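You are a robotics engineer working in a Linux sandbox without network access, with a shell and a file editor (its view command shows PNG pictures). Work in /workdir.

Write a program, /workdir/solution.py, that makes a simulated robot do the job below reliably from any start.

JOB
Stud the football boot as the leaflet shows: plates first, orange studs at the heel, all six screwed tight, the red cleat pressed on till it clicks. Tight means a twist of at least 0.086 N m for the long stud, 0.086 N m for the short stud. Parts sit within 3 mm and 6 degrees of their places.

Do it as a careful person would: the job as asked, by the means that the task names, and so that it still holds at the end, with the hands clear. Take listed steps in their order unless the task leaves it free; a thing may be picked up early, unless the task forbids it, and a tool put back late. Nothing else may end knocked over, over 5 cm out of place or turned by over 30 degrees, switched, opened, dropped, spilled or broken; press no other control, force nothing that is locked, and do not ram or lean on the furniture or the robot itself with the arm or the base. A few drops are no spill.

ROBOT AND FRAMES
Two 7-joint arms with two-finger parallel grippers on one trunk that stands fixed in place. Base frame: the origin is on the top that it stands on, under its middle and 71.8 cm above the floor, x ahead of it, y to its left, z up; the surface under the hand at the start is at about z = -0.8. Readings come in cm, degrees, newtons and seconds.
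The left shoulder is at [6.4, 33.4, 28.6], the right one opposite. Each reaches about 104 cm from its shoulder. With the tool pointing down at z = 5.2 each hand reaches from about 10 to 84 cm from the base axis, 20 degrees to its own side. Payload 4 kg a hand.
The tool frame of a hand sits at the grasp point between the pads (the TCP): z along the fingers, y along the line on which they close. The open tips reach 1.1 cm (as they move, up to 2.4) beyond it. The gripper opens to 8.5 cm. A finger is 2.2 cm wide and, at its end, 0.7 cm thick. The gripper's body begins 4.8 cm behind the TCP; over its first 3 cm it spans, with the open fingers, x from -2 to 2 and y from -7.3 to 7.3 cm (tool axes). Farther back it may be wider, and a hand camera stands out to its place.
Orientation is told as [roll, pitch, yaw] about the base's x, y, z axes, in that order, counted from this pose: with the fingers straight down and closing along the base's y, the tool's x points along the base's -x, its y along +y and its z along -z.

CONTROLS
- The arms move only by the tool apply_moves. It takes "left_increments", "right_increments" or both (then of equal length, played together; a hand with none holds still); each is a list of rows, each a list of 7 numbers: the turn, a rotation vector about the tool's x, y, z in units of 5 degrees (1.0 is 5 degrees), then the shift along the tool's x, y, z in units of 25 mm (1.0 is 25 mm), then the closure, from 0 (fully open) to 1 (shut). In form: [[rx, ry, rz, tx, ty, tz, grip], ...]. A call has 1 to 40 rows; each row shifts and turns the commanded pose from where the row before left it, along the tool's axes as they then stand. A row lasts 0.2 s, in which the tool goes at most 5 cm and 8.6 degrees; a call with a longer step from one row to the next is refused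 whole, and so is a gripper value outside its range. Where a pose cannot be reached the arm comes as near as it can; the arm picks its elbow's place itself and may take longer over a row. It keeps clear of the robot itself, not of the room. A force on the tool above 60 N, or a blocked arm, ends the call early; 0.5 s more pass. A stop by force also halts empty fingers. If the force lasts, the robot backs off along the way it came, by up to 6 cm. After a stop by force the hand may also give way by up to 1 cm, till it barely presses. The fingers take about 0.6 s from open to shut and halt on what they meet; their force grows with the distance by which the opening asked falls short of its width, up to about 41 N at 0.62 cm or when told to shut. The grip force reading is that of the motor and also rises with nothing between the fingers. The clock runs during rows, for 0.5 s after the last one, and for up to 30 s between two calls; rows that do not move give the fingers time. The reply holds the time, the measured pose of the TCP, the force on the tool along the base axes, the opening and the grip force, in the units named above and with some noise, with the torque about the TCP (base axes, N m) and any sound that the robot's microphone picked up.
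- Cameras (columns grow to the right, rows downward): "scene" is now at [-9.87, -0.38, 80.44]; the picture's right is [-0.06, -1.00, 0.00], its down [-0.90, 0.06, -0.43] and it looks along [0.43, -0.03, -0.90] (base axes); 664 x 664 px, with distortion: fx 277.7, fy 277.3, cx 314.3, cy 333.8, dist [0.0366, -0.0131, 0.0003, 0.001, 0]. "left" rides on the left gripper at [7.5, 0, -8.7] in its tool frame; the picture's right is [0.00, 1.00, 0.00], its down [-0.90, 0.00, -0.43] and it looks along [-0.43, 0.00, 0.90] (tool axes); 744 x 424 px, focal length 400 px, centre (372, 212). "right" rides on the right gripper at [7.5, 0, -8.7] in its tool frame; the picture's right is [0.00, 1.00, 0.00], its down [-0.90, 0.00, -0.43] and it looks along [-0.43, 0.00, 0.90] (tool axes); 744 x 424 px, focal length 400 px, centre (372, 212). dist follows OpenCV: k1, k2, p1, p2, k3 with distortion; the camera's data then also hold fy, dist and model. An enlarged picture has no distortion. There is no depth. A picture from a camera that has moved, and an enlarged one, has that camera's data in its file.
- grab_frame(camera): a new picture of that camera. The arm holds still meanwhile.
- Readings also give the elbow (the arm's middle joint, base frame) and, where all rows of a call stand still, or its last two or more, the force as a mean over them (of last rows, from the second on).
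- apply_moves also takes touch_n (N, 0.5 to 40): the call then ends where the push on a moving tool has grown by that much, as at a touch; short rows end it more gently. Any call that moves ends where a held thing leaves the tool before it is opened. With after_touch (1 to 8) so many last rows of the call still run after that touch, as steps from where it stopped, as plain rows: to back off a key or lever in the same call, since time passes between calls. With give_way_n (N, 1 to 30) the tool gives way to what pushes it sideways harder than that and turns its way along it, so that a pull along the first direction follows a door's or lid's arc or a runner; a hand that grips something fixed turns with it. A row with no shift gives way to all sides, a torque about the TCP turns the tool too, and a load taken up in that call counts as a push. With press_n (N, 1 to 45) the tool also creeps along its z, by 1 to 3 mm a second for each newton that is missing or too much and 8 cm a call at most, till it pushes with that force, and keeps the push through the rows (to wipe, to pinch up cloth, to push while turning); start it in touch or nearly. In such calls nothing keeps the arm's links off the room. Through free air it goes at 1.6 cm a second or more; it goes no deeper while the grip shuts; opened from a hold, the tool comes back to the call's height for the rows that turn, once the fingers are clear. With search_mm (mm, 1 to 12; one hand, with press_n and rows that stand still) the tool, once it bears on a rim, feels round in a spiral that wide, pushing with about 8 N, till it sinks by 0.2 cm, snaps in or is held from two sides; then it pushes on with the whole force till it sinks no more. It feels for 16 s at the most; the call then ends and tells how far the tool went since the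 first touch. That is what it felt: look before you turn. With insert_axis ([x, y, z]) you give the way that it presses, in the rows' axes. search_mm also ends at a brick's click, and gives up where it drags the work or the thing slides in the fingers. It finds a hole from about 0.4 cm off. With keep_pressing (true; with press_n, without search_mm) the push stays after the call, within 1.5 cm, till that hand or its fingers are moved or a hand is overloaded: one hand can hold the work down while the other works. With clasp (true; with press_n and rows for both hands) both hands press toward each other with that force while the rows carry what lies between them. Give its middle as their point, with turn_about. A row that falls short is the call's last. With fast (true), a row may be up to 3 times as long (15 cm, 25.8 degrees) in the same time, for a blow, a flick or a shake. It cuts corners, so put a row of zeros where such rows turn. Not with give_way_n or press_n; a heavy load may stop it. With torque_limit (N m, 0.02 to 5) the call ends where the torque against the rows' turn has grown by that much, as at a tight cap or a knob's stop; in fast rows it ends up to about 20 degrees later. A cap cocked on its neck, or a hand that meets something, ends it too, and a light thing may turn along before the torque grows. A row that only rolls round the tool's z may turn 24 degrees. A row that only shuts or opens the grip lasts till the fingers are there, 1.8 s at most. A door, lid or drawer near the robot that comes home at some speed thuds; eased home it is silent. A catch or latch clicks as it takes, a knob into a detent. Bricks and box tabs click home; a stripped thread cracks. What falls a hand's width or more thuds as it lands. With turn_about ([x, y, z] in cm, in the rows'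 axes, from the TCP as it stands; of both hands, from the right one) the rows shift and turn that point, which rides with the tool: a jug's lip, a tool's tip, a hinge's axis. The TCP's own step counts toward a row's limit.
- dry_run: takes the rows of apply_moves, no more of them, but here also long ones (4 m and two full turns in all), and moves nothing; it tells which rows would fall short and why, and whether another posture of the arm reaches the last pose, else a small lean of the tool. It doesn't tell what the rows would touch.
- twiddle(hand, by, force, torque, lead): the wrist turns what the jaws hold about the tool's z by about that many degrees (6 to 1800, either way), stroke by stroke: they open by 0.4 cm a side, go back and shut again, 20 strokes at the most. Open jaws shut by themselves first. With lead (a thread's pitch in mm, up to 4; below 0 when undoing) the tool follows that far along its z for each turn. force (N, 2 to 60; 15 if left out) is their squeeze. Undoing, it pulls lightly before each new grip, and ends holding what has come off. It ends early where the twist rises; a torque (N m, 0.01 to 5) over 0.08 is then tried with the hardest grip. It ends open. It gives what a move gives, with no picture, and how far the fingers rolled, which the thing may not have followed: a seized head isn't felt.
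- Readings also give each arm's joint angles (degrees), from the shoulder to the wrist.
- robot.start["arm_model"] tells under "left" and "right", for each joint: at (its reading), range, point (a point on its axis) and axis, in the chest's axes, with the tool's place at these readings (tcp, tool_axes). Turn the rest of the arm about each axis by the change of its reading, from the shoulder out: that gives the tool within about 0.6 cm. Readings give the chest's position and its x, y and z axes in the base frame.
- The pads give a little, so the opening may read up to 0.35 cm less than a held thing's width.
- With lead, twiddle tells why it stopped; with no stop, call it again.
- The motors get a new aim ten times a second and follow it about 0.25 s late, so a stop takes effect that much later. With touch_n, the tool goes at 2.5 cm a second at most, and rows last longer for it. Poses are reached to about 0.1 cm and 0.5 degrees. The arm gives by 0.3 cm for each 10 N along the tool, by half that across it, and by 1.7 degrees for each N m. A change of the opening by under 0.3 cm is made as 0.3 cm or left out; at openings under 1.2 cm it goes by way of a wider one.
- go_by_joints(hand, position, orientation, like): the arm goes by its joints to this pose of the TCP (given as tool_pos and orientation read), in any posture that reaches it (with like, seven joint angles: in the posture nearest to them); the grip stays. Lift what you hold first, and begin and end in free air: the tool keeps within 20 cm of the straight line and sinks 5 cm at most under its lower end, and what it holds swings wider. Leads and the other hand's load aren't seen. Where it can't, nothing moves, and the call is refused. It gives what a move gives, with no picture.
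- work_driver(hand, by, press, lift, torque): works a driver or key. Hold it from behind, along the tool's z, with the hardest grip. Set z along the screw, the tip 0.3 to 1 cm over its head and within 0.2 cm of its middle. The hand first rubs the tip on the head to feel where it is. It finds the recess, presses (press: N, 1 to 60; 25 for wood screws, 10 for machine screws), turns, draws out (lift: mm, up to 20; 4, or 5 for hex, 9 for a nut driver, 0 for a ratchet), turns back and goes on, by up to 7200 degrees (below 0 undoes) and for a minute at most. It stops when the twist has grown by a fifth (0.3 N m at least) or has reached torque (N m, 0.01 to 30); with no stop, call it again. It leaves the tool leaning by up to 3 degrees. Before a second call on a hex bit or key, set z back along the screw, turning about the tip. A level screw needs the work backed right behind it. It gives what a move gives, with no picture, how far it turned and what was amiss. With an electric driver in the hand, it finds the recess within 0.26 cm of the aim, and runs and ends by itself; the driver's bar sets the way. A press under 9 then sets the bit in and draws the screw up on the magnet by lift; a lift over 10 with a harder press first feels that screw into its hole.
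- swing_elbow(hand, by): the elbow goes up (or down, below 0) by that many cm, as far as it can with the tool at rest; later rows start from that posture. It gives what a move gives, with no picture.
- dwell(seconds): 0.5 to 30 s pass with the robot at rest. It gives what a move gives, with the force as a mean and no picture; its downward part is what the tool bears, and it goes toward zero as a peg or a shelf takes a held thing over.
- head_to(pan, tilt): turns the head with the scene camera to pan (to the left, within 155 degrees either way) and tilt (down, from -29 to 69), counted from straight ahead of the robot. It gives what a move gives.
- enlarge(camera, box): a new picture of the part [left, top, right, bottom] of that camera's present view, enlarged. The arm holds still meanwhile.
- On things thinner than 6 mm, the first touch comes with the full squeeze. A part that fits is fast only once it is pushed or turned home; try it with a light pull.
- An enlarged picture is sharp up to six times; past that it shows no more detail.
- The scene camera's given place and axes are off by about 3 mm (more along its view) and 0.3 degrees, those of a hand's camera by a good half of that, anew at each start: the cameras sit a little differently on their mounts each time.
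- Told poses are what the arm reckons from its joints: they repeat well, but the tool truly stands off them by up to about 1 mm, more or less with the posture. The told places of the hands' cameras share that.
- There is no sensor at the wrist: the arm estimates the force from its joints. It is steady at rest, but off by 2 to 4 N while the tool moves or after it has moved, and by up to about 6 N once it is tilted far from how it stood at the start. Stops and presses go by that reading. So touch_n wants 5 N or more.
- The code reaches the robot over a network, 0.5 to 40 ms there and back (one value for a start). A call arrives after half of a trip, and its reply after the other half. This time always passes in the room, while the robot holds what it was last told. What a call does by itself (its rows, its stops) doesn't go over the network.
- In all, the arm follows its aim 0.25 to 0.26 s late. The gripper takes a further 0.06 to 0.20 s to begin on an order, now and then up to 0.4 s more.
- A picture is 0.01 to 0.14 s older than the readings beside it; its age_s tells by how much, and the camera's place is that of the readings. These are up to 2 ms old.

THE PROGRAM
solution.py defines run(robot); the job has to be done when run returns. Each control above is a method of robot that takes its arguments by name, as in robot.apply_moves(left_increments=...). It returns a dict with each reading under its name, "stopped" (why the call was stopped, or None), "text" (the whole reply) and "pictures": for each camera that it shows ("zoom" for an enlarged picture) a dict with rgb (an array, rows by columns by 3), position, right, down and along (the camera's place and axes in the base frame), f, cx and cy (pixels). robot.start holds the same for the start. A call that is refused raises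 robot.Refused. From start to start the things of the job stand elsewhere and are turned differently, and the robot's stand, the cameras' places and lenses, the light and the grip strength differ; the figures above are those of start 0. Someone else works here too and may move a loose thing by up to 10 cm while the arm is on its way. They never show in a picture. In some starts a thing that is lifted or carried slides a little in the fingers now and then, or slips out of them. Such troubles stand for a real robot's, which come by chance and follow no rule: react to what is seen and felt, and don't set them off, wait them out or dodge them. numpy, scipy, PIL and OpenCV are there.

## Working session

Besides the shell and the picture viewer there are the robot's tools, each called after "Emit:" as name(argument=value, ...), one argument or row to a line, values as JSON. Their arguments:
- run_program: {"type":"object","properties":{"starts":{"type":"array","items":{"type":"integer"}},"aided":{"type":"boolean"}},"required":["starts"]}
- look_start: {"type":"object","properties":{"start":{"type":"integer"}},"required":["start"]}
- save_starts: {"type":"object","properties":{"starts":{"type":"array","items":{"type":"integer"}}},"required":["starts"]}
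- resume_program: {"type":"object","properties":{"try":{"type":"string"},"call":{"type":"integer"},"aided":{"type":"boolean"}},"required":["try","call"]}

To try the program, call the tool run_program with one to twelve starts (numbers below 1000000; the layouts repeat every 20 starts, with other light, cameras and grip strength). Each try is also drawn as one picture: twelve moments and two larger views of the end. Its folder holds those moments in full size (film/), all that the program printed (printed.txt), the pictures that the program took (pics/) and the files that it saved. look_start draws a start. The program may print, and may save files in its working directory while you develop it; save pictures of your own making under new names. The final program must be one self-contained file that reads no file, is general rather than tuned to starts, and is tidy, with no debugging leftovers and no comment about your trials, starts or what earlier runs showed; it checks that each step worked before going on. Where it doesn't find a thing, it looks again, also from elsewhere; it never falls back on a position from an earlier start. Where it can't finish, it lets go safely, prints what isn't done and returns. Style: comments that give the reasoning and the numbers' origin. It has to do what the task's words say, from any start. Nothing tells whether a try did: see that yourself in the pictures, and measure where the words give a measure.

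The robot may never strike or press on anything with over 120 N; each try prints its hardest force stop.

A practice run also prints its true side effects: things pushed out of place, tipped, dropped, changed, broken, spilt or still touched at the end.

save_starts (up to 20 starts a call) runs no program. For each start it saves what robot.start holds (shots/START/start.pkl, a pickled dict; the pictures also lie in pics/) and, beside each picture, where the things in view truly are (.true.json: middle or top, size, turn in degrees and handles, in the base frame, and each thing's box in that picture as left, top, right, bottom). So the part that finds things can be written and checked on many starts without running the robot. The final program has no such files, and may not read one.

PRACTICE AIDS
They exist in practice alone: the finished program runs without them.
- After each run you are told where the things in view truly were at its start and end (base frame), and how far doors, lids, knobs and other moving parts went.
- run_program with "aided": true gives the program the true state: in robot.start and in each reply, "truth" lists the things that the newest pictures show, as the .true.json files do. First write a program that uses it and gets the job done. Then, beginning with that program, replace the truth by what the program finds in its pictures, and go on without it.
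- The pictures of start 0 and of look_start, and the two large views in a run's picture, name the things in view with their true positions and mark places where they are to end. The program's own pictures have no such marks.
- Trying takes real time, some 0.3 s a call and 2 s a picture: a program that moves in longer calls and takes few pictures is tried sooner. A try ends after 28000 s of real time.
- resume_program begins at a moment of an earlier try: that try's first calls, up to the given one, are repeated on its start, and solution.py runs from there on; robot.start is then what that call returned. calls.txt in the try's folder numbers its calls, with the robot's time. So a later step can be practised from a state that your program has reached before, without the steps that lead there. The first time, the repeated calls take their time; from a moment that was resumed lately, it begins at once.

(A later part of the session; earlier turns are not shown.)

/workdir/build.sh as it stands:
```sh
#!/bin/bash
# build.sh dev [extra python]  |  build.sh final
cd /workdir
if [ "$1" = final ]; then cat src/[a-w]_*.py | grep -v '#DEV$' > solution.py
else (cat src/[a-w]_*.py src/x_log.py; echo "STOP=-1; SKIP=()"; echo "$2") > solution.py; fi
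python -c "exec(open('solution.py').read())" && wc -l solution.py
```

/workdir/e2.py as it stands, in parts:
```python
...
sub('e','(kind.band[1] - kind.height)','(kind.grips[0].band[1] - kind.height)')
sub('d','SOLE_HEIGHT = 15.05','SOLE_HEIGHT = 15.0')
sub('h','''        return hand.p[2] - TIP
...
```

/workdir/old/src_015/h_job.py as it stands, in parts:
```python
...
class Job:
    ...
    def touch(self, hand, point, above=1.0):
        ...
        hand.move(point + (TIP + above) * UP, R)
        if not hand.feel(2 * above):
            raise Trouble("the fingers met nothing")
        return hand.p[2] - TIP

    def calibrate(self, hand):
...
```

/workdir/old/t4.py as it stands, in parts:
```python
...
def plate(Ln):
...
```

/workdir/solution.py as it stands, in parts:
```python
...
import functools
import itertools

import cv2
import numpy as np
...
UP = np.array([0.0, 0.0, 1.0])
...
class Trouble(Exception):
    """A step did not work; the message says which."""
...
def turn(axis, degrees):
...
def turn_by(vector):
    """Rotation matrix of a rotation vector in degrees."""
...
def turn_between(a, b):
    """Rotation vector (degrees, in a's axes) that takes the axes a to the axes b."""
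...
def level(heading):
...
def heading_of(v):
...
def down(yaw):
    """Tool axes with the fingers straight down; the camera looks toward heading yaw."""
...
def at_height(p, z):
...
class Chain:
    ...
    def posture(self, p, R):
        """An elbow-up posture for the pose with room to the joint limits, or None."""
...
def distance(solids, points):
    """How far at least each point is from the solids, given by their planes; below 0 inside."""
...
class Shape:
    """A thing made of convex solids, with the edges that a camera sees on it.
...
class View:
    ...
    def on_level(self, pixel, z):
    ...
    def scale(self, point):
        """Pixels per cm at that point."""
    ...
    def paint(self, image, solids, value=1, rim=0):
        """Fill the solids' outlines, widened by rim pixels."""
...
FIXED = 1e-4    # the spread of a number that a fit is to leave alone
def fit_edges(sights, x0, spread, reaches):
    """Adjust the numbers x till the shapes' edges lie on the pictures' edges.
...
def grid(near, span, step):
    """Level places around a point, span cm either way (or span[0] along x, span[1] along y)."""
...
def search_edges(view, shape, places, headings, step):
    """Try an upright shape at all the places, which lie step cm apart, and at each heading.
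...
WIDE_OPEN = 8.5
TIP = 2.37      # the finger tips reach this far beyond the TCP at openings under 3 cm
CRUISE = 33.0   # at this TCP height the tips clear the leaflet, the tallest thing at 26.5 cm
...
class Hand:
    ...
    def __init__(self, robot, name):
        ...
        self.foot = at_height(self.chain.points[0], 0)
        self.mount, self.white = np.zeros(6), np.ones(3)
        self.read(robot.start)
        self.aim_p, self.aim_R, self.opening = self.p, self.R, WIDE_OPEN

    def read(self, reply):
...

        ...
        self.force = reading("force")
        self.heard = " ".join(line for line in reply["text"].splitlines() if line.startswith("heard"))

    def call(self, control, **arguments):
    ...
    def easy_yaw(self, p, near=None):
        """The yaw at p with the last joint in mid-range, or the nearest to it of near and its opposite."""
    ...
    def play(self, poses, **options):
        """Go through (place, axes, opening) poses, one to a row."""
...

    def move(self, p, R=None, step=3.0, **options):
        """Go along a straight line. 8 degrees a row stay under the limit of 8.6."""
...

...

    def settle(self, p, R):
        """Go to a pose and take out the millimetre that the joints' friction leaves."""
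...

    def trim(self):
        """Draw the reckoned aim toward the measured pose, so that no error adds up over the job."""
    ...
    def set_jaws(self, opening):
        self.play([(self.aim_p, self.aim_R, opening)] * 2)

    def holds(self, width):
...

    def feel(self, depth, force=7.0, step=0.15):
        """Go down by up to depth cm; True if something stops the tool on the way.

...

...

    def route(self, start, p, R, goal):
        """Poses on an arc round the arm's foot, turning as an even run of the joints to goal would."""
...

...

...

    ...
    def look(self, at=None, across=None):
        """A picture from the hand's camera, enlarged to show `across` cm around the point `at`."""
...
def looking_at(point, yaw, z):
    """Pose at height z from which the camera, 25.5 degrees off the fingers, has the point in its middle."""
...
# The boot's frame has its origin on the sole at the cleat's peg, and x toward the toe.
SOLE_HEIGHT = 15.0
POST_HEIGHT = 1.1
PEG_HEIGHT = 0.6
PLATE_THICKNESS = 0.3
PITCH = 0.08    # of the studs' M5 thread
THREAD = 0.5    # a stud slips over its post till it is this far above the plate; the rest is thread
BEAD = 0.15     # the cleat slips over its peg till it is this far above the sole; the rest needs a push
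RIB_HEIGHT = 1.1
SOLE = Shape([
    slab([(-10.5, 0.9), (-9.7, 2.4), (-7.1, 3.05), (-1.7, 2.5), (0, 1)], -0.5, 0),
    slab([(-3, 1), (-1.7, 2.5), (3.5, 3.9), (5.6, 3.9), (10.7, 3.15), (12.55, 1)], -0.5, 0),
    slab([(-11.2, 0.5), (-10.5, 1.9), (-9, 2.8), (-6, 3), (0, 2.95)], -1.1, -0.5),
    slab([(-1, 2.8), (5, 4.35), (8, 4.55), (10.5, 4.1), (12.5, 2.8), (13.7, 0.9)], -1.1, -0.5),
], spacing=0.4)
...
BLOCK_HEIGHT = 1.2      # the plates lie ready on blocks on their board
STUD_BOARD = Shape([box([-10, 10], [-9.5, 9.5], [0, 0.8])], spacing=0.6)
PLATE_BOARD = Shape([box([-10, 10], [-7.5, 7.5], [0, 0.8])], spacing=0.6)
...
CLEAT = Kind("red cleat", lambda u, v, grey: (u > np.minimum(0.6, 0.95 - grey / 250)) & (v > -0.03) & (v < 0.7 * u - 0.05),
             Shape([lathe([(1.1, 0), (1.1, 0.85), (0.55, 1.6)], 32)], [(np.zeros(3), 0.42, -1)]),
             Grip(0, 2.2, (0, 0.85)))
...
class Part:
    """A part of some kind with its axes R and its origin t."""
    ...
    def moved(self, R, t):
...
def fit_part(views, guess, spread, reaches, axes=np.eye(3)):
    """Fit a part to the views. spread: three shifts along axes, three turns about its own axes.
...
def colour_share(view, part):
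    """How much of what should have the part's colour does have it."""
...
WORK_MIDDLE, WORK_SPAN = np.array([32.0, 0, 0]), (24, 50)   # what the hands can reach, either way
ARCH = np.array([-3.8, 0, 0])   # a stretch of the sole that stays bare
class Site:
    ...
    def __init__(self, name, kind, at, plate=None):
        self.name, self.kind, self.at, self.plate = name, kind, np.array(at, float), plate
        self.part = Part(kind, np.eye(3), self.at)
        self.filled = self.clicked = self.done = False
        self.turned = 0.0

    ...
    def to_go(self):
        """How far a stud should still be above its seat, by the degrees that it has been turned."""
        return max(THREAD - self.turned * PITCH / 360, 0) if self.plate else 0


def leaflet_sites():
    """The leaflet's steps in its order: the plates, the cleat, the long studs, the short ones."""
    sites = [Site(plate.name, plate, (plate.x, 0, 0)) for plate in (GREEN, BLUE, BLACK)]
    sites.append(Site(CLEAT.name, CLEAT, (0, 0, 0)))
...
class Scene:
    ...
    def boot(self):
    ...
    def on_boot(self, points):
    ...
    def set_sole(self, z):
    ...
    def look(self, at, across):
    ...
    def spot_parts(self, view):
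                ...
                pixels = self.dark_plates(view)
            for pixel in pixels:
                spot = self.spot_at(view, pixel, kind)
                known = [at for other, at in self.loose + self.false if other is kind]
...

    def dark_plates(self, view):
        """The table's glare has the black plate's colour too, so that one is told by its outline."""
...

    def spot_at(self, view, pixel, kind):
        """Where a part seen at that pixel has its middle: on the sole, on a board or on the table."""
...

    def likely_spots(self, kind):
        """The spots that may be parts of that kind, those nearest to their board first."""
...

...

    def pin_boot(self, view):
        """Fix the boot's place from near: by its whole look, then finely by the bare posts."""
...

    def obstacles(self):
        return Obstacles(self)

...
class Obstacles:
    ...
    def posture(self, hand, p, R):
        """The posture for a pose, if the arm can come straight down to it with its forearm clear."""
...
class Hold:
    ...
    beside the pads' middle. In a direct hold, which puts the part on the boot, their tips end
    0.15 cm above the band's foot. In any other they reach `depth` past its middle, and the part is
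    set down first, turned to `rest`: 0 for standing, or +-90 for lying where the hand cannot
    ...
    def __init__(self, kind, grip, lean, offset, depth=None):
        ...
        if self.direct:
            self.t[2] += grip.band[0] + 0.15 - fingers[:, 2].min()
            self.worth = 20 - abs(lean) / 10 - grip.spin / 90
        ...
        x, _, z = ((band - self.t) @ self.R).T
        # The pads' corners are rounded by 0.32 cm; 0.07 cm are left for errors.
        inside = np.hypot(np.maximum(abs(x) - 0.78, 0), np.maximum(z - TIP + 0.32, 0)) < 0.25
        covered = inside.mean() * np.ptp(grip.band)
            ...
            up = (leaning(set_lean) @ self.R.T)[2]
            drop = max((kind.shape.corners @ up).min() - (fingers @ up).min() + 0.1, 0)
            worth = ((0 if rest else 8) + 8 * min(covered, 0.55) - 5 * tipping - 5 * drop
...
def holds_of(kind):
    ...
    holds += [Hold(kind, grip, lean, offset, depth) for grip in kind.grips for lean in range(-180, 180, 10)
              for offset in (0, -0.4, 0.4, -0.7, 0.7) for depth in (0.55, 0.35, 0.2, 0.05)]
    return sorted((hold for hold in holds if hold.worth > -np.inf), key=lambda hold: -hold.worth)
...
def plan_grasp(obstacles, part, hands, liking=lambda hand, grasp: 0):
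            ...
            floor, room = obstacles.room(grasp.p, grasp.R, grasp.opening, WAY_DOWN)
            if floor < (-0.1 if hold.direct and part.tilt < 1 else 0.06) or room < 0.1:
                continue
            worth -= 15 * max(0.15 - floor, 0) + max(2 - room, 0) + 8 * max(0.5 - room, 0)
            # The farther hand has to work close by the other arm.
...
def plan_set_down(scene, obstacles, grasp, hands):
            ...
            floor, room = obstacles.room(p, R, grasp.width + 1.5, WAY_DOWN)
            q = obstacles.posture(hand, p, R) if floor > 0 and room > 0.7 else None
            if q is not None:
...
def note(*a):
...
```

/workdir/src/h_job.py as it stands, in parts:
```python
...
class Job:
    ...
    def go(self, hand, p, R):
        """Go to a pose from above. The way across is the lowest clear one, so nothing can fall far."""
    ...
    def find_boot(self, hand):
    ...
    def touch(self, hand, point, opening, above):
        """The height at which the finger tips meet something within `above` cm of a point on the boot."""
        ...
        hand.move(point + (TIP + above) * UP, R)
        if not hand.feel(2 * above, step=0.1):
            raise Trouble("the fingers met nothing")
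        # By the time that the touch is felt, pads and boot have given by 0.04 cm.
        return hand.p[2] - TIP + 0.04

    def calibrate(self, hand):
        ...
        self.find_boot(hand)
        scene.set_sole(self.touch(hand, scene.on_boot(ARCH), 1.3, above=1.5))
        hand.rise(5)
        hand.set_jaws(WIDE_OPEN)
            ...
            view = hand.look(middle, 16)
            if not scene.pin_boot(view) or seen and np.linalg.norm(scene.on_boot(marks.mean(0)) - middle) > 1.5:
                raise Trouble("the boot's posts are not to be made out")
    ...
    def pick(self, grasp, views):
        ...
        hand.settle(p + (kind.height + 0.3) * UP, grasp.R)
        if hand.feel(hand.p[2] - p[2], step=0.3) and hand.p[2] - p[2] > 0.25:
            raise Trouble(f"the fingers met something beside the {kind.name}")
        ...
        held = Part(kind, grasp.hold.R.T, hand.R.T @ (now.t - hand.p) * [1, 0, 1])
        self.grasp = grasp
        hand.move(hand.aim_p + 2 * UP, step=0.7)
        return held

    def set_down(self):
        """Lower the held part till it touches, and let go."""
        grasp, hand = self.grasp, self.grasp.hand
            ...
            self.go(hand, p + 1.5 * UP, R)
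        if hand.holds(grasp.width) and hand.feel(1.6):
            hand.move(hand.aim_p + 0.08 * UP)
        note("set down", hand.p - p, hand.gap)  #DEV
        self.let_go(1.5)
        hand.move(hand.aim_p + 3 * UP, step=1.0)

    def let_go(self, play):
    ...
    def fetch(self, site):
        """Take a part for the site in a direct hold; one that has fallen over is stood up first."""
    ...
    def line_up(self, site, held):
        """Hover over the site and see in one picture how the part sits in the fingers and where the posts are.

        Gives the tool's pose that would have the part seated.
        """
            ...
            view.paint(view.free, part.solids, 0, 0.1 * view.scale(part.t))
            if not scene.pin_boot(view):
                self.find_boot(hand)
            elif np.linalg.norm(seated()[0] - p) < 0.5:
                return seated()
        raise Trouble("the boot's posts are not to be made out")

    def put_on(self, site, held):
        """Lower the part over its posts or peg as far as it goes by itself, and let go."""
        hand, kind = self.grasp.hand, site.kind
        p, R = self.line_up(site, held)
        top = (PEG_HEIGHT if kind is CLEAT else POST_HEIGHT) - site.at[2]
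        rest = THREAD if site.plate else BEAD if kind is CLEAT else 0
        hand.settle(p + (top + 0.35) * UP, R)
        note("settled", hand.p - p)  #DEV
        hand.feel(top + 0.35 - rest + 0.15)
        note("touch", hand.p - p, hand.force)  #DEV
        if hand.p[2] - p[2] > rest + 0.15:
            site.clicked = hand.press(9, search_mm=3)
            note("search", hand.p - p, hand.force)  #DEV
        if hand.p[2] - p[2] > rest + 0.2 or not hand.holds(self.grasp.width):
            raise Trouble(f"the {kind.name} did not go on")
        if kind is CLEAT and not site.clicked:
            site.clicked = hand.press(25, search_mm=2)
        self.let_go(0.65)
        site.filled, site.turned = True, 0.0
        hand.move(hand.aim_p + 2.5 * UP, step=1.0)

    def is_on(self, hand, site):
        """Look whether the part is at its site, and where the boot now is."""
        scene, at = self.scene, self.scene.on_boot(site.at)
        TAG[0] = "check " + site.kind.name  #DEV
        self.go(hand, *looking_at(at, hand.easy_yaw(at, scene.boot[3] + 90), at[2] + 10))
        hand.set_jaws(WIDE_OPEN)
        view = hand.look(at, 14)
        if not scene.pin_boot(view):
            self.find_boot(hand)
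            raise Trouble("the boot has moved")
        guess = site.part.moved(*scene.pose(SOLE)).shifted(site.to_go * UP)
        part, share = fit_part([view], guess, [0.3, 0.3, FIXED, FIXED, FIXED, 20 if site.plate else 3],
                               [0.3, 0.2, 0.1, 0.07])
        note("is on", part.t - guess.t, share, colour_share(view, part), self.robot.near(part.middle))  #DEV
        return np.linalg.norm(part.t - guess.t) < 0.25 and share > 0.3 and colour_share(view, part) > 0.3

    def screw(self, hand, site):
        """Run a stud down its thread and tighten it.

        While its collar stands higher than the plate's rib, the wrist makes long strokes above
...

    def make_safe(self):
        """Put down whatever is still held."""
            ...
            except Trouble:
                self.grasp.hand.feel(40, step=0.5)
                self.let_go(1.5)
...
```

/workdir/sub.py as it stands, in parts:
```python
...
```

```bash
cd /workdir && awk '$1>=447 && $1<=498' runs/017_start0/notes.txt | grep -v ' find \|row 1.\]' | cut -c1-260; grep -B4 -A1 '60 N' runs/017_start0/trace.txt | sed 's/ q \[[^]]*\]//' | cut -c1-200; awk '$1>=992 && $1<=1016' runs/017_start0/notes.txt | grep -v ' find \|row 1.\]' | cut -c1-170;  awk '$1>=219 && $1<=236' runs/017_start0/notes.txt | cut -c1-150; awk '$1>=219 && $1<=230' runs/017_start0/trace.txt | sed 's/ q \[[^]]*\]//' | cut -c1-150
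```

```text
449 767s loose [('long ', 52.5, -56.6, -0.1), ('short', 37.7, -29.3, 0.5), ('short', 24.7, -18.4, 0.5), ('short', 29.0, -23.2, 0.5), ('short', 32.6, -22.0, 0.5), ('long ', 26.4, 19.5, 0.5), ('short', 45.2, 23.2, -0.1), ('short', 57.8, 25.6, -0.1), ('short', 30
454 776s [((0.15), 31), ((0.12), 61), ((0.06), 166), ((0.05), 19)]
454 776s long stud [ 49.15 -59.01 6.37] 32.13 0.16 0.0
498 845s TROUBLE no loose long stud is to be seen
498 845s STATE fit
11 29.9 apply r 4  [24.81,5.37,33.08] [0.2,-0.1,175.6] F [0.4,1.8,-1.2] g 8.53 0.0 footb [24.5,0.4,7.2] y-93.0 t0 
12 31.7 apply r 6  [24.82,5.35,20.42] [0.1,-0.1,175.6] F [-0.7,1.4,-1.0] g 8.53 0.0 footb [24.5,0.4,7.2] y-93.0 t0 
13 33.2 apply r 2  [24.84,5.38,20.44] [-0.4,-0.1,175.6] F [-0.5,1.6,-1.5] g 1.25 0.1 footb [24.5,0.4,7.2] y-93.0 t0 
14 34.1 apply r 2  [24.83,5.33,18.44] [-0.4,-0.1,175.6] F [-0.8,2.8,-2.0] g 1.25 0.1 footb [24.5,0.4,7.2] y-93.0 t0 
15 40.2 apply r 32 {'touch_n': 7.0} [24.84,5.52,16.54] [-0.6,0.1,175.7] F [0.9,1.2,2.3] g 1.25 0.1 footb [24.5,0.4,7.1] y-93.0 t0 ['stopped in row 28 (right hand): the force on the tool passed its lim
16 40.9 apply r 13 {'touch_n': 7.0} [24.85,5.53,16.6] [-0.5,0.0,175.7] F [0.7,1.6,1.6] g 1.25 0.1 footb [24.5,0.4,7.2] y-93.0 t0 ['touch']
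994 1677s loose [('short', 37.8, -29.4, 0.5), ('short', 24.7, -18.5, 0.5), ('long ', 26.4, 19.4, 0.5), ('short', 45.2, 23.2, -0.1), ('short', 57.8, 25.6, -0.1), ('short',
999 1684s [((1.86), 1), ((0.86), 173), ((0.55), 55), ((0.4), 48)]
999 1684s short stud [ 38.33 -29.61 0.78] 0.0 0.89 0.89
999 1684s head shift [0.08 0.1 0. ]
999 1684s grasp right [ 38.33 -29.61 2.55] [ 0. 0. -1.] [0.99 0.1 0. ] 19.84 2.7 {'lean': 0, 'direct': True, 't': ([0. , 0. , 2.52]), 'worth': 20.0} ((0.22272966509535716
1003 1691s near [ 38.33 -29.61 0.78] [ 0. 0. -0.] 0.0 0.0
1003 1691s TROUBLE the short stud is no longer where it was
1003 1691s STATE fit
1008 1697s loose [('short', 32.4, -29.7, 0.5), ('short', 24.7, -18.5, 0.5), ('long ', 26.4, 19.6, 0.5), ('short', 45.2, 23.2, -0.1), ('short', 57.8, 25.6, -0.1), ('short'
1013 1704s [((1.88), 1), ((0.86), 173), ((0.52), 55), ((0.48), 43)]
1013 1704s short stud [ 32.93 -29.96 0.79] 0.0 0.88 0.89
1013 1704s head shift [0.07 0.08 0. ]
1013 1704s grasp right [ 33.1 -29.94 2.66] [-0.17 -0.02 -0.98] [ 0.98 0.1 -0.17] 18.65 2.7 {'lean': -10, 'direct': True, 't': ([-0.17, 0. , 2.62]), 'worth': 19.0} ((0.228
219 373s in hand [ 0.02 0.02 -0.02] [23.19 9.42 18.98] 0.8 0.63 1.72 long [23.2, 9.4, 18.8] y-33.0 t0
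219 373s pin [ 24.55 1.63 14.16 267.19] [-0.09 -0.11 0. 0.51] [0.79]
225 379s settled [ 0.03 -0.06 1.18]
227 383s touch [ 0.06 -0.01 0.76] [-0.6 0.5 -0.4]
228 383s TEXT ['the right tool went since the first touch: [-0.26, 0.02, -0.06]', 'stopped in row 8 (right hand): it sank and bears again, or is held 
228 392s search [-0.2 0.02 0.69] [ 1.5 1.1 -1. ]
230 395s STATE is_on
234 398s pin [ 24.47 1.67 14.16 268.01] [-0.08 0.04 -0. 0.82] [0.57]
234 398s is on [-0.06 -0. -0. ] 0.8 0.62 long [22.8, 9.4, 16.0] y-29.0 t0
219 enlarge right hover long stud
220 374.3 apply r 4  [23.07,9.27,18.04] [0.0,0.0,177.2] F [1.2,0.3,-1.5] g 1.72 41.1 long  [23.0,9.3,16.4] y-32.0 t0 
221 375.2 apply r 2  [22.95,9.38,18.06] [0.0,0.0,177.3] F [1.2,-0.1,-1.2] g 1.72 40.4 long  [22.9,9.4,16.4] y-32.0 t0 
222 376.2 apply r 2  [23.08,9.37,18.02] [0.0,0.0,177.2] F [0.8,0.0,-1.7] g 1.72 41.0 long  [23.0,9.4,16.4] y-32.0 t0 
223 377.1 apply r 2  [22.93,9.39,18.13] [0.0,0.0,177.3] F [0.9,0.8,-1.5] g 1.72 41.0 long  [22.9,9.4,16.5] y-32.0 t0 
224 378.1 apply r 2  [23.04,9.28,18.13] [0.0,0.0,177.2] F [0.5,0.8,-2.0] g 1.72 40.7 long  [23.0,9.3,16.5] y-32.0 t0 
225 379.0 apply r 2  [23.04,9.28,18.13] [0.0,0.0,177.2] F [0.4,0.8,-1.7] g 1.72 40.7 long  [23.0,9.3,16.4] y-32.0 t0 
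226 380.8 apply r 7 {'touch_n': 7.0} [23.07,9.33,17.72] [0.0,0.0,176.9] F [-0.4,0.2,0.1] g 1.68 40.8 long  [23.0,9.3,16.0] y-29.0 t0 ['touch']
227 382.8 apply r 5 {'touch_n': 7.0} [23.07,9.33,17.71] [-0.1,-0.1,176.9] F [-0.6,0.5,-0.4] g 1.68 40.6 long  [23.0,9.3,16.0] y-29.0 t0 ['touch']
228 392.1 apply r 8 {'press_n': 9,'search_mm': 3} [22.81,9.36,17.64] [-0.3,0.8,176.6] F [1.5,1.1,-1.0] g 1.68 40.6 long  [22.8,9.4,16.0] y-29.0 t0 ['t
229 393.2 apply r 2  [22.74,9.31,17.67] [-0.3,0.8,176.1] F [0.5,0.3,-1.3] g 2.37 0.1 long  [22.8,9.4,16.0] y-29.0 t0 
230 394.6 apply r 4  [22.73,9.28,20.23] [-0.3,0.8,176.1] F [0.7,0.9,-3.0] g 2.37 0.0 long  [22.8,9.4,16.0] y-29.0 t0 
```

```bash
cd /workdir && python - <<'EOF'
import re,glob
for f in sorted(glob.glob('runs/01[4567]_start*/trace.txt')):
    L=[l for l in open(f) if ' apply ' in l]
    P=lambda l:(float(l.split()[1]),eval(re.search(r'\[[^\]]*\]',l)[0]),eval(re.search(r'F (\[[^\]]*\])',l)[1]))
    for a,b in zip(L,L[1:]):
        n=int(b.split()[4])
        if 'touch_n' in b and n>=22 and 'touch_n' not in a:
            (t0,p0,f0),(t1,p1,f1)=P(a),P(b)
            print(f[5:16],b.split()[3],n,'dt %.1f'%(t1-t0),'cmd %.2f'%((t1-t0-.5)/.2*3/(n-1)),'went %.2f'%(p0[2]-p1[2]),'dy %.2f'%(p1[1]-p0[1]),f0[2],f1[2],'60N' if '60 N' in b else '')
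EOF
```

```text
014_start3/ r 22 dt 3.7 cmd 2.29 went 1.68 dy 0.11 -1.3 0.8 
015_start0/ r 22 dt 4.5 cmd 2.86 went 1.83 dy 0.26 -1.5 1.4 60N
015_start0/ l 22 dt 3.9 cmd 2.43 went 1.64 dy -0.15 0.0 1.9 
015_start3/ r 22 dt 4.2 cmd 2.64 went 1.73 dy 0.18 -0.5 2.1 60N
015_start3/ l 22 dt 3.6 cmd 2.21 went 1.53 dy -0.11 1.1 -0.6 60N
016_start0/ r 32 dt 5.1 cmd 2.23 went 1.83 dy 0.09 -1.8 2.1 
016_start0/ l 32 dt 5.3 cmd 2.32 went 1.69 dy -0.09 0.0 0.5 
016_start2/ r 32 dt 5.2 cmd 2.27 went 1.44 dy 0.11 2.3 2.6 
016_start2/ l 32 dt 4.5 cmd 1.94 went 1.48 dy -0.05 0.4 -1.2 
016_start3/ r 32 dt 5.1 cmd 2.23 went 1.71 dy 0.09 0.3 1.6 
016_start3/ l 32 dt 4.3 cmd 1.84 went 1.43 dy -0.01 1.6 2.8 
017_start0/ r 32 dt 6.1 cmd 2.71 went 1.90 dy 0.19 -2.0 2.3 60N
017_start0/ l 32 dt 5.6 cmd 2.47 went 1.84 dy -0.09 0.4 2.4 
017_start3/ r 32 dt 4.8 cmd 2.08 went 1.61 dy 0.11 -1.6 -0.7 
017_start3/ l 32 dt 4.4 cmd 1.89 went 1.56 dy -0.07 1.4 1.0 
```

```bash
cd /workdir && ./build.sh dev "
def _run(robot):
    import re
    h=Hand(robot,'right'); h.set_jaws(1.3); R=down(176)
    for y in (5.35,-5.6):
        h.move(np.array([h.p[0],h.p[1],20]),R); x=24.8 if y>0 else 24.25
        h.move(np.array([x,y,20]),R)
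        for step,f in ((.1,7),(.1,5),(.25,7),(.25,5),(.05,5),(0,5),(0,8)):
            h.aim_p,h.aim_R=h.p,h.R
            h.move(np.array([x,y,19]),R); h.move(np.array([x,y,17.8]),R); z=h.p[2]
            if step:
                s=h.play([(h.aim_p-UP*step*i,R,1.3) for i in range(1,min(40,int(2.4/step))+1)],touch_n=f)
                row=int(re.search(r'row (\d+)',s)[1]) if s else -1
            else: s=h.play([(h.aim_p,R,1.3)]*12,press_n=f); row=0
            print(y,step,f,'over %.2f'%(h.p[2]-(z-row*step)),h.p,h.force[2],'60 N' in (s or ''))
"
```

```text
1881 solution.py
```

Emit:
resume_program(
  try="runs/017_start0",
  call=12,
)

```text
start 0: the program ran to its end; ended at 107 s after 47 calls; force stops 5, the hardest at 60 N; side effects: none; picture: runs/018_start0/film.png
truly, at the start (base frame, cm): football boot middle [24.5, 0.4, 7.2], turned -93.0 degrees; black stud plate middle [27.9, 19.7, 1.7], turned -85.0 degrees; blue stud plate middle [32.1, 28.2, 1.7], turned -85.0 degrees; green stud plate middle [22.2, 27.3, 1.7], turned -85.0 degrees; long stud middle [31.8, -38.3, 0.2], turned -147.0 degrees; long stud middle [39.3, -16.7, 1.0], turned 30.0 degrees; short stud middle [29.4, -23.5, 0.7], turned 149.0 degrees; short stud middle [38.2, -29.5, 0.7], turned -85.0 degrees; short stud middle [25.2, -18.6, 0.7], turned -85.0 degrees; short stud middle [33.1, -22.3, 0.7], turned -43.0 degrees; centre cleat middle [38.9, -25.7, 0.8], turned 40.0 degrees; football boot leaflet middle [55.2, -23.8, 12.4], turned -85.0 degrees; sticker middle [37.0, 4.0, -0.8], turned -75.0 degrees
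truly, at the end (base frame, cm): football boot middle [24.5, 0.4, 7.2], turned -93.0 degrees; black stud plate middle [27.9, 19.7, 1.7], turned -85.0 degrees; blue stud plate middle [32.1, 28.2, 1.7], turned -85.0 degrees; green stud plate middle [22.2, 27.3, 1.7], turned -85.0 degrees; long stud middle [31.8, -38.3, 0.2], turned -147.0 degrees; long stud middle [39.3, -16.7, 1.0], turned 30.0 degrees; short stud middle [29.4, -23.5, 0.7], turned 149.0 degrees; short stud middle [38.2, -29.5, 0.7], turned -85.0 degrees; short stud middle [25.2, -18.6, 0.7], turned -85.0 degrees; short stud middle [33.1, -22.3, 0.7], turned -43.0 degrees; centre cleat middle [38.9, -25.7, 0.8], turned 40.0 degrees; sticker middle [37.0, 4.0, -0.8], turned -75.0 degrees; boot stud board middle [31.7, -24.1, -0.4], turned -85.0 degrees; stud plate board middle [27.5, 23.7, 0.2], turned -85.0 degrees; lamp head middle [65.0, 46.0, 33.5], turned to 0.1 degrees (shut 0.0, open 30.0); right desk drawer middle [9.3, -24.5, -10.3], slid to 0.0 (shut 0.0, open 26.0)
truly, parts that move: lamp head turns from 0 (shut) to 30 (open) degrees: 0.1 at the start, 0.1 to 0.1 on the way, 0.1 at the end; right desk drawer slides from 0 (shut) to 260 (open) mm: 0 at the start, 0 to 0 on the way, 0 at the end
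5.35 0.1 7 over 0.42 [24.73  5.44 16.72] -1.1 False
5.35 0.1 5 over 0.47 [24.87  5.37 16.63] 3.4 False
5.35 0.25 7 over 1.07 [24.84  5.45 16.54] 5.4 True
5.35 0.25 5 over 1.08 [24.87  5.49 16.46] 1.7 True
5.35 0.05 5 over 0.22 [24.82  5.38 16.71] -0.6 False
5.35 0 5 over -1.28 [24.83  5.4  16.48] 4.4 False
5.35 0 8 over -0.97 [24.81  5.56 16.53] 5.1 True
-5.6 0.1 7 over 0.72 [24.2  -5.48 16.46] 1.9 False
-5.6 0.1 5 over 0.25 [24.28 -5.6  16.68] 0.3 False
-5.6 0.25 7 over 1.00 [24.29 -5.48 16.54] 1.5 True
-5.6 0.25 5 over -1.81 [24.42 -5.47 16.07] 12.6 False
-5.6 0.05 5 over 0.21 [24.11 -5.79 16.69] -1.6 False
-5.6 0 5 over -1.24 [24.2  -5.65 16.55] 1.1 False
-5.6 0 8 over -1.12 [24.3  -5.35 16.51] 0.7 True
clock 107.2 real 83 cpu 1
```

```bash
cd /workdir && cat > e3.py <<'EOF'
from sub import *
sub('c','TIP = 2.37      # the finger tips reach this far beyond the TCP at openings under 3 cm','TIP = 2.45      # the finger tips touch this far beyond the TCP at openings under 3 cm')
sub('d','SOLE_HEIGHT = 15.0','SOLE_HEIGHT = 15.05')
sub('g','self.t[2] += grip.band[0] + 0.15 - fingers','self.t[2] += grip.band[0] + 0.1 - fingers')
sub('g','    0.15 cm above the band','    0.1 cm above the band')
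sub('g','else 0.06) or room < 0.1:','else 0) or room < 0.1:')
sub('g','worth -= 15 * max(0.15 - floor, 0)','worth -= 15 * max(0.08 - floor, 0)')
sub('g','- (fingers @ up).min() + 0.1, 0)','- (fingers @ up).min() + 0.04, 0)')
sub('g','''        # The pads' corners are rounded by 0.32 cm; 0.07 cm are left for errors.
        inside = np.hypot(np.maximum(abs(x) - 0.78, 0), np.maximum(z - TIP + 0.32, 0)) < 0.25''','''        # The pads' faces end 0.08 cm short of the tips, in corners rounded by 0.32; 0.07 are left for errors.
        inside = np.hypot(np.maximum(abs(x) - 0.78, 0), np.maximum(z - TIP + 0.4, 0)) < 0.25''')
sub('g','for depth in (0.55, 0.35, 0.2, 0.05)]','for depth in (0.65, 0.45, 0.3, 0.15)]')
sub('g','q = obstacles.posture(hand, p, R) if floor > 0 and room > 0.7','q = obstacles.posture(hand, p, R) if floor > -0.05 and room > 0.7')
sub('c','''        self.mount, self.white = np.zeros(6), np.ones(3)
''','''        self.mount, self.white = np.zeros(6), np.ones(3)
        self.sole = None        # the sole's height as this arm reckons it
        self.clicked = False
''')
sub('c','''        self.heard = " ".join(line for line in reply["text"].splitlines() if line.startswith("heard"))
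''','''        self.clicked |= bool(re.search("heard.*(snap|click)", reply["text"]))
''')
sub('a','import itertools\n','import itertools\nimport re\n')
cut('c','    def move(','    def settle','''    def move(self, p, R=None, step=3.0, opening=None, **options):
        """Go along a straight line. 8 degrees a row stay under the limit of 8.6.

        Something leaving the fingers stops the call but not the move; their opening tells of it.
        """
        R, opening = self.aim_R if R is None else R, self.opening if opening is None else opening
        for _ in range(2):
            whole = turn_between(self.aim_R, R)
            count = int(max(np.linalg.norm(p - self.aim_p) / step, np.linalg.norm(whole) / 8)) + 1
            stopped = self.play([(self.aim_p + (p - self.aim_p) * s, self.aim_R @ turn_by(whole * s), opening)
                                 for s in np.r_[np.arange(1, count + 1) / count, 1]], **options)
            if not stopped or "left the tool" not in stopped:
                break
        return stopped

    def rise(self, by, step=3.0):
        self.move(self.aim_p + by * UP, step=step)

''')
sub('c','self.play([(self.aim_p, self.aim_R, opening)] * 2)','self.move(self.aim_p, opening=opening)')
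cut('c','    def feel(','    def route','''    def feel(self, depth, step=0.05):
        """Go down by up to depth cm; True if something stops the tool on the way.

        The force reading lags, so only slow rows end gently. It also jumps by some newtons when
        the joints turn round, so a stop counts as a touch only when a second push gets no farther.
        """
        goal, R, before = self.aim_p - depth * UP, self.aim_R, np.inf
        for force in (5, 5, 6, 7, 7, 8):
            stopped = self.move(goal, R, step, touch_n=force)
            if not stopped:
                return False
            if "row's line" in stopped:
                self.aim_p, self.aim_R = at_height(goal, self.p[2]), R
            if before - self.p[2] < 0.04:
                break
            before, step = self.p[2], 0.05
        return True

    def press(self, force, **options):
        """Push straight down with that force, then ease off."""
        stopped = self.play([(self.aim_p, self.aim_R, self.opening)] * 10, press_n=force,
                            insert_axis=(-self.aim_R[2]).tolist(), **options)
        self.aim_p, self.aim_R = self.p, self.R
        return stopped

''')
# scene
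sub('f','''        self.part = Part(kind, np.eye(3), self.at)
''','')
sub('f','''if self.plate else 0
''','''if self.plate else 0

    @property
    def part(self):
        return Part(self.kind, np.eye(3), self.at + self.to_go * UP)
''')
cut('f','            for pixel in pixels:\n                spot = self.spot_at','    def dark_plates','''            for spot in (spot for pixel in pixels for spot in self.spots_at(view, pixel, kind)):
                known = [at for other, at in self.loose + self.false if other is kind]
                if (np.abs(spot - WORK_MIDDLE)[:2] < np.add(WORK_SPAN, 8)).all() \\
                        and all(np.linalg.norm(spot - at) > 1.5 * kind.radius for at in known):
                    self.loose.append((kind, spot))

''')
cut('f','    def spot_at','    def likely_spots','''    def spots_at(self, view, pixel, kind):
        """Where a part seen at that pixel may have its middle: on the sole, on a board or on the table."""
        for shape in (SOLE, STUD_BOARD, PLATE_BOARD):
            if shape in self.places:
                R, t = self.pose(shape)
                top = shape.corners[:, 2].max()
                lift = BLOCK_HEIGHT if shape is PLATE_BOARD and isinstance(kind, Plate) else 0.5 * (shape is SOLE)
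                spot = view.on_level(pixel, t[2] + top + lift + 0.5)
                outside = distance(shape.planes, at_height((spot - t) @ R, top)[None])[0]
                if outside < (0.8 if shape is SOLE else 0.01):
                    yield spot
                if outside < 0.01:
                    return
        yield view.on_level(pixel, self.table + 0.7)

''')
cut('f','    def pin_boot','    def obstacles','''    def pin_boot(self, view, sole):
        """Fix the boot's place from near, given the sole's height. Tells whether that worked.

        The search goes by its whole look, the fit by the posts and the parts that are fast.
        Those parts have some play, so the bare posts have the last word.
        """
        self.set_sole(sole)
        pins, last = self.pins(), self.boot
        parts = [solid for site in self.sites if site.done for solid in site.part.solids]
        whole, marks = Shape(SOLE.solids[:2] + pins + parts, spacing=0.25), Shape(pins + parts, spacing=0.1)
        x = search_edges(view, whole, grid(last, 1.5, 0.15), last[3] + np.arange(-4, 5), 0.15)
        x = search_edges(view, marks, grid(x, 0.3, 0.06), x[3] + np.arange(-1, 1.1, 0.5), 0.06)
        x, (share,) = fit_edges([(view, marks, upright)], x, [0.3, 0.3, FIXED, 0.7], [0.15, 0.1, 0.08, 0.08])
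        rough = x  #DEV
        if pins:
            x, _ = fit_edges([(view, Shape(pins, spacing=0.08), upright)], x, [0.04, 0.04, FIXED, 0.15], [0.08, 0.06])
        note("pin", x, x - last, x - rough, share)  #DEV
        if share > 0.35:
            self.places[SOLE] = x
        return share > 0.35

''')
# job
sub('h','''        if not hand.feel(2 * above, step=0.1):
            raise Trouble("the fingers met nothing")
        # By the time that the touch is felt, pads and boot have given by 0.04 cm.
        return hand.p[2] - TIP + 0.04
''','''        if not hand.feel(2 * above):
            raise Trouble("the fingers met nothing")
        return hand.p[2] - TIP
''')
sub('h','''        scene.set_sole(self.touch(hand, scene.on_boot(ARCH), 1.3, above=1.5))
''','''        hand.sole = self.touch(hand, scene.on_boot(ARCH), 1.3, above=1.3)
''')
sub('h','if not scene.pin_boot(view) or seen and np.linalg.norm(scene.on_boot(marks.mean(0)) - middle) > 1.5:','''pinned = scene.pin_boot(view, hand.sole)
            if not pinned or seen and np.linalg.norm(scene.on_boot(marks.mean(0)) - middle) > 1.5:''')
sub('h','''            if not scene.pin_boot(view):
                self.find_boot(hand)
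            elif''','''            if not scene.pin_boot(view, hand.sole):
                self.find_boot(hand)
            elif''')
sub('h','hand.feel(hand.p[2] - p[2], step=0.3)','hand.feel(hand.p[2] - p[2], step=0.15)')
sub('h','''        self.grasp = grasp
        hand.move(hand.aim_p + 2 * UP, step=0.7)
''','''        self.grasp = grasp
        # The parts weigh next to nothing: one that pulls back is caught on the boot.
        if hand.move(hand.aim_p + 1.5 * UP, step=0.25, touch_n=12):
            self.let_go(0.65)
            raise Trouble(f"the {kind.name} is stuck")
''')
sub('h','hand.feel(1.6):','hand.feel(1.6, step=0.08):')
sub('h','hand.move(hand.aim_p + 0.08 * UP)','hand.rise(0.05)')
sub('h','hand.move(hand.aim_p + 3 * UP, step=1.0)','hand.rise(3, step=1.0)')
sub('h','feel(40, step=0.5)','feel(40, step=0.15)')
cut('h','    def put_on','    def make_safe','''    def put_on(self, site, held):
        """Lower the part over its posts or peg as far as it goes by itself, and let go."""
        hand, kind = self.grasp.hand, site.kind
        top = (PEG_HEIGHT if kind is CLEAT else POST_HEIGHT) - site.at[2]
        rest = THREAD if site.plate else BEAD if kind is CLEAT else 0
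        hand.clicked = False
        for _ in range(3):
            p, R, held = self.line_up(site, held)
            hand.settle(p + (top + 0.4) * UP, R)
            note("settled", hand.p - p)  #DEV
            hand.feel(top + 0.4 - rest + 0.2)
            note("touch", hand.p - p, hand.force)  #DEV
            on = hand.p[2] - p[2] < rest + 0.15
            if not on:
                on = hand.press(9, search_mm=3) and hand.p[2] - p[2] < rest + 0.4
                note("search", hand.p - p, hand.force)  #DEV
            if on:
                self.let_go(0.65)
                site.filled, site.turned, site.clicked = True, 0.0, hand.clicked
                return hand.rise(2.5, step=1.0)
            hand.rise(2.5, step=1.0)
        raise Trouble(f"the {kind.name} did not go on")

    def is_on(self, hand, site):
        """Look whether the part is at its site, and where the boot now is."""
        scene = self.scene
        TAG[0] = "check " + site.kind.name  #DEV
        for _ in range(2):
            at = scene.on_boot(site.at)
            self.go(hand, *looking_at(at, hand.easy_yaw(at, scene.boot[3] + 90), at[2] + 10))
            hand.set_jaws(WIDE_OPEN)
            view = hand.look(at, 14)
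            whole = view.free.copy()
            view.paint(view.free, site.part.moved(*scene.pose(SOLE)).solids, 0, 0.3 * view.scale(at))
            if scene.pin_boot(view, hand.sole):
                break
            self.find_boot(hand)
        else:
            raise Trouble("the boot is not to be made out from near")
        view.free, guess = whole, site.part.moved(*scene.pose(SOLE))
        part, share = fit_part([view], guess, [0.3, 0.3, FIXED, FIXED, FIXED, 20 if site.plate else 3],
                               [0.3, 0.2, 0.1, 0.07])
        note("is on", part.t - guess.t, share, colour_share(view, part), self.robot.near(part.middle))  #DEV
        return np.linalg.norm(part.t - guess.t) < 0.3 and share > 0.3 and colour_share(view, part) > 0.25

    def check_seat(self, hand, site):
        """Feel whether the part is right down."""
        top = self.scene.on_boot(site.at) + site.kind.height * UP
        excess = self.touch(hand, top, 0.0, above=0.8) - top[2]
        note("height", excess, site.clicked)  #DEV
        hand.rise(3)
        if excess > 0.2:
            raise Trouble(f"the {site.name} stands {10 * excess:.1f} mm too high")

    def press_home(self, hand, site):
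        """Push on the cleat's top with the shut fingers; push fits take up to 45 N."""
        self.touch(hand, self.scene.on_boot(site.at) + site.kind.height * UP, 0.0, above=0.8)
        for force in (25, 45, 45):
            if not hand.clicked:
                hand.press(force)
        site.clicked = hand.clicked
        hand.rise(3)
        if not site.clicked:
            raise Trouble("the cleat did not click")

    def fit(self, site):
        hand = self.hands[0]
        if not site.filled:
            held = self.fetch(site)
            hand = self.grasp.hand
            self.put_on(site, held)
        self.confirm(hand, site)
        if site.plate:
            hand.set_jaws(Spanner.LOOSE)
            post = self.scene.on_boot(site.at)
            self.go(hand, post + (TIP + 3) * UP, down(hand.easy_yaw(post)))
            Spanner(hand, self.scene, site).tighten()
            self.confirm(hand, site)
        if site.kind is CLEAT and not site.clicked:
            self.press_home(hand, site)
        if not isinstance(site.kind, Plate):
            self.check_seat(hand, site)
        site.done = True

    def confirm(self, hand, site):
        if not self.is_on(hand, site):
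            site.filled = site.clicked = site.done = False
            raise Trouble(f"the {site.name} is not in its place")

''')
sub('h','''                return seated()
''','''                return *seated(), held
''')
sub('h',"Gives the tool's pose that would have the part seated.","Gives the tool's pose that would have the part seated, and the part in the tool's frame.")
open('src/g_spanner.py','w').write('''

# ---------------------------------------------------------------- screwing

class Spanner:
    """A hand at work on a stud that stands on its post.

    While the collar stands higher than the plate's rib, the wrist makes long strokes above the
    rib; after that, short ones beside it. The torque reading is too coarse to tell 0.086 N m,
    so the jaws serve as a slipping clutch. Squeezing with 19 N they are forced apart by the
    collar's corners at 0.15 N m, with 41 N at 0.37; so at 26 N that takes about 0.2 N m, well
    over what is asked and well under what the thread bears. It shows in their opening.
    """

    LOOSE = 2.35        # the collar measures 1.8 cm over its corners
    SQUEEZE = 26.0
    FORCED = 0.065      # the opening reads in steps of up to 0.05 cm; from flats to corners it grows by 0.14
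    ASIDE = 0.3         # beside the rib, the pads' middle stays this far outside the post

    def __init__(self, hand, scene, site):
        self.hand, self.site = hand, site
        _, self.width, (_, self.collar) = site.kind.grips[0]
        self.post = scene.on_boot(site.at)
        outward = self.post - scene.on_boot(site.at * [1, 0, 1])
        self.beside = hand.easy_yaw(self.post, heading_of(outward))
        self.outward = np.sign(level(self.beside) @ outward)
        self.middle = self.yaw = hand.easy_yaw(self.post)
        self.tips, self.aside, self.shut = 3.0, 0.0, self.width - 0.45
        # How far the open fingers can swing before a pad's corner comes within 0.2 cm of the rib.
        corner = np.array([1.1 - self.ASIDE, self.LOOSE / 2 + 0.7])
        share = (site.plate.half - 0.4 - 0.2) / np.linalg.norm(corner)
        self.swing = 67.5 if share > 1 else np.degrees(np.arcsin(share) - np.arctan2(*corner))

    def pose(self, yaw, tips):
        return self.post + self.aside * self.outward * level(yaw) + (tips + TIP) * UP, down(yaw)

    def roll(self, by, lead=0.0):
        """Turn about the post; rows that do not shift may turn faster."""
        count = int(abs(by) / (7.9 if self.aside else 11.3)) + 1
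        poses = [(*self.pose(self.yaw + angle, self.tips + lead * angle / 360), self.hand.opening)
                 for angle in by * np.r_[np.arange(1, count + 1) / count, 1]]
        self.yaw, self.tips = self.yaw + by, self.tips + lead * by / 360
        if self.hand.play(poses):
            raise Trouble(f"turning the {self.site.name} was stopped")

    def shift(self, tips, aside):
        self.tips, self.aside = tips, aside
        self.hand.trim()
        self.hand.move(*self.pose(self.yaw, tips), step=0.4)

    def take_hold(self):
        """Go back with open jaws and grip anew. Gives the degrees that this stroke may turn."""
        hand, to_go = self.hand, self.site.to_go
        over_rib = RIB_HEIGHT - PLATE_THICKNESS + 0.06 + min(to_go, 0.06)
        # With less than 0.25 cm of the collar between them, the tips slip off.
        if to_go + self.collar - over_rib > 0.25:
            self.shift(over_rib, 0.0)
            middle, swing = self.middle, 135
        else:
            if not self.aside:
                self.roll(self.beside - self.yaw)
            self.shift(to_go + 0.2, self.ASIDE)
            middle, swing = self.beside, self.swing
        self.roll(middle + swing - self.yaw)
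        hand.set_jaws(self.shut)
        if not hand.holds(self.width):
            raise Trouble(f"the {self.site.name} is not between the fingers")
        return 2 * swing

    def stroke(self, forced):
        """One stroke, which ends early if the opening grows by `forced`. Gives the openings read."""
        hand, site = self.hand, self.site
        span = self.take_hold()
        # From two thirds of a turn before the seat on, read the opening every 11 degrees.
        near = forced < self.FORCED or (site.to_go / PITCH - 2 / 3) * 360 < span
        steps, gaps = round(span / 11.3) if near else 1, [hand.gap]
        while len(gaps) <= steps and not self.is_forced(gaps, forced):
            site.turned += span / steps
            self.roll(-span / steps, PITCH * (site.to_go > 0))
            gaps.append(hand.gap)
        note("stroke", round(site.turned), gaps, hand.squeeze, hand.p - self.pose(self.yaw, self.tips)[0], hand.force, hand.robot.near(self.post + UP))  #DEV
        # A pull along the closing line means that the post is off the jaws' middle; the arm gives 0.015 cm a newton.
        pull = hand.force @ hand.R[:, 1]
        if abs(pull) > 6:
            self.post = self.post + 0.015 * pull * hand.R[:, 1]
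        # The squeeze grows by 41 N over 0.62 cm.
        self.shut -= 0.5 * (self.SQUEEZE - hand.squeeze) * 0.62 / 41
        hand.set_jaws(self.LOOSE)
        return gaps

    def is_forced(self, gaps, forced):
        return gaps[-1] - min(gaps) > forced and gaps[-1] > self.width

    def tighten(self):
        forced = self.FORCED
        try:
            while self.site.turned < 1.6 * 360 * THREAD / PITCH:
                gaps = self.stroke(forced)
                if self.is_forced(gaps, forced):
                    return
                # Jaws that slid from the corners onto the flats begin the next stroke already a little parted.
                forced = self.FORCED / 2 if np.ptp(gaps) > self.FORCED else self.FORCED
            raise Trouble(f"the {self.site.name} turns without getting tight")
        finally:
            self.hand.set_jaws(self.LOOSE)
            self.hand.rise(3)
''')
EOF
python e3.py && mv src/g_spanner.py src/i_spanner.py && mv src/h_job.py src/j_job.py && mv src/i_spanner.py src/h_spanner.py && ./build.sh dev && cat > lint.py <<'EOF'
import ast,builtins,symtable,sys
src=open('solution.py').read(); top=symtable.symtable(src,'s','exec'); G={s.get_name() for s in top.get_symbols() if s.is_assigned() or s.is_imported() or s.is_namespace()}
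def walk(t):
    for s in t.get_symbols():
        if s.is_global() and s.is_referenced() and s.get_name() not in G and not hasattr(builtins,s.get_name()): print('undefined',s.get_name(),'in',t.get_name())
    for c in t.get_children(): walk(c)
walk(top)
T=ast.parse(src); st=set();ld=set()
for n in ast.walk(T):
    if isinstance(n,ast.Attribute): (st if isinstance(n.ctx,ast.Store) else ld).add(n.attr)
    if isinstance(n,ast.Name): (st if isinstance(n.ctx,ast.Store) else ld).add(n.id)
    if isinstance(n,(ast.FunctionDef,ast.ClassDef)): st.add(n.name)
print('unused',sorted(st-ld-{'_','__init__','run','__getattr__'}))
print('long lines',[i+1 for i,l in enumerate(src.split('\n')) if len(l)>120 and '#DEV' not in l][:12])
EOF
python lint.py
```

```text
1953 solution.py
unused []
long lines [765, 1893, 1896, 1899, 1910, 1914, 1916, 1926]
```

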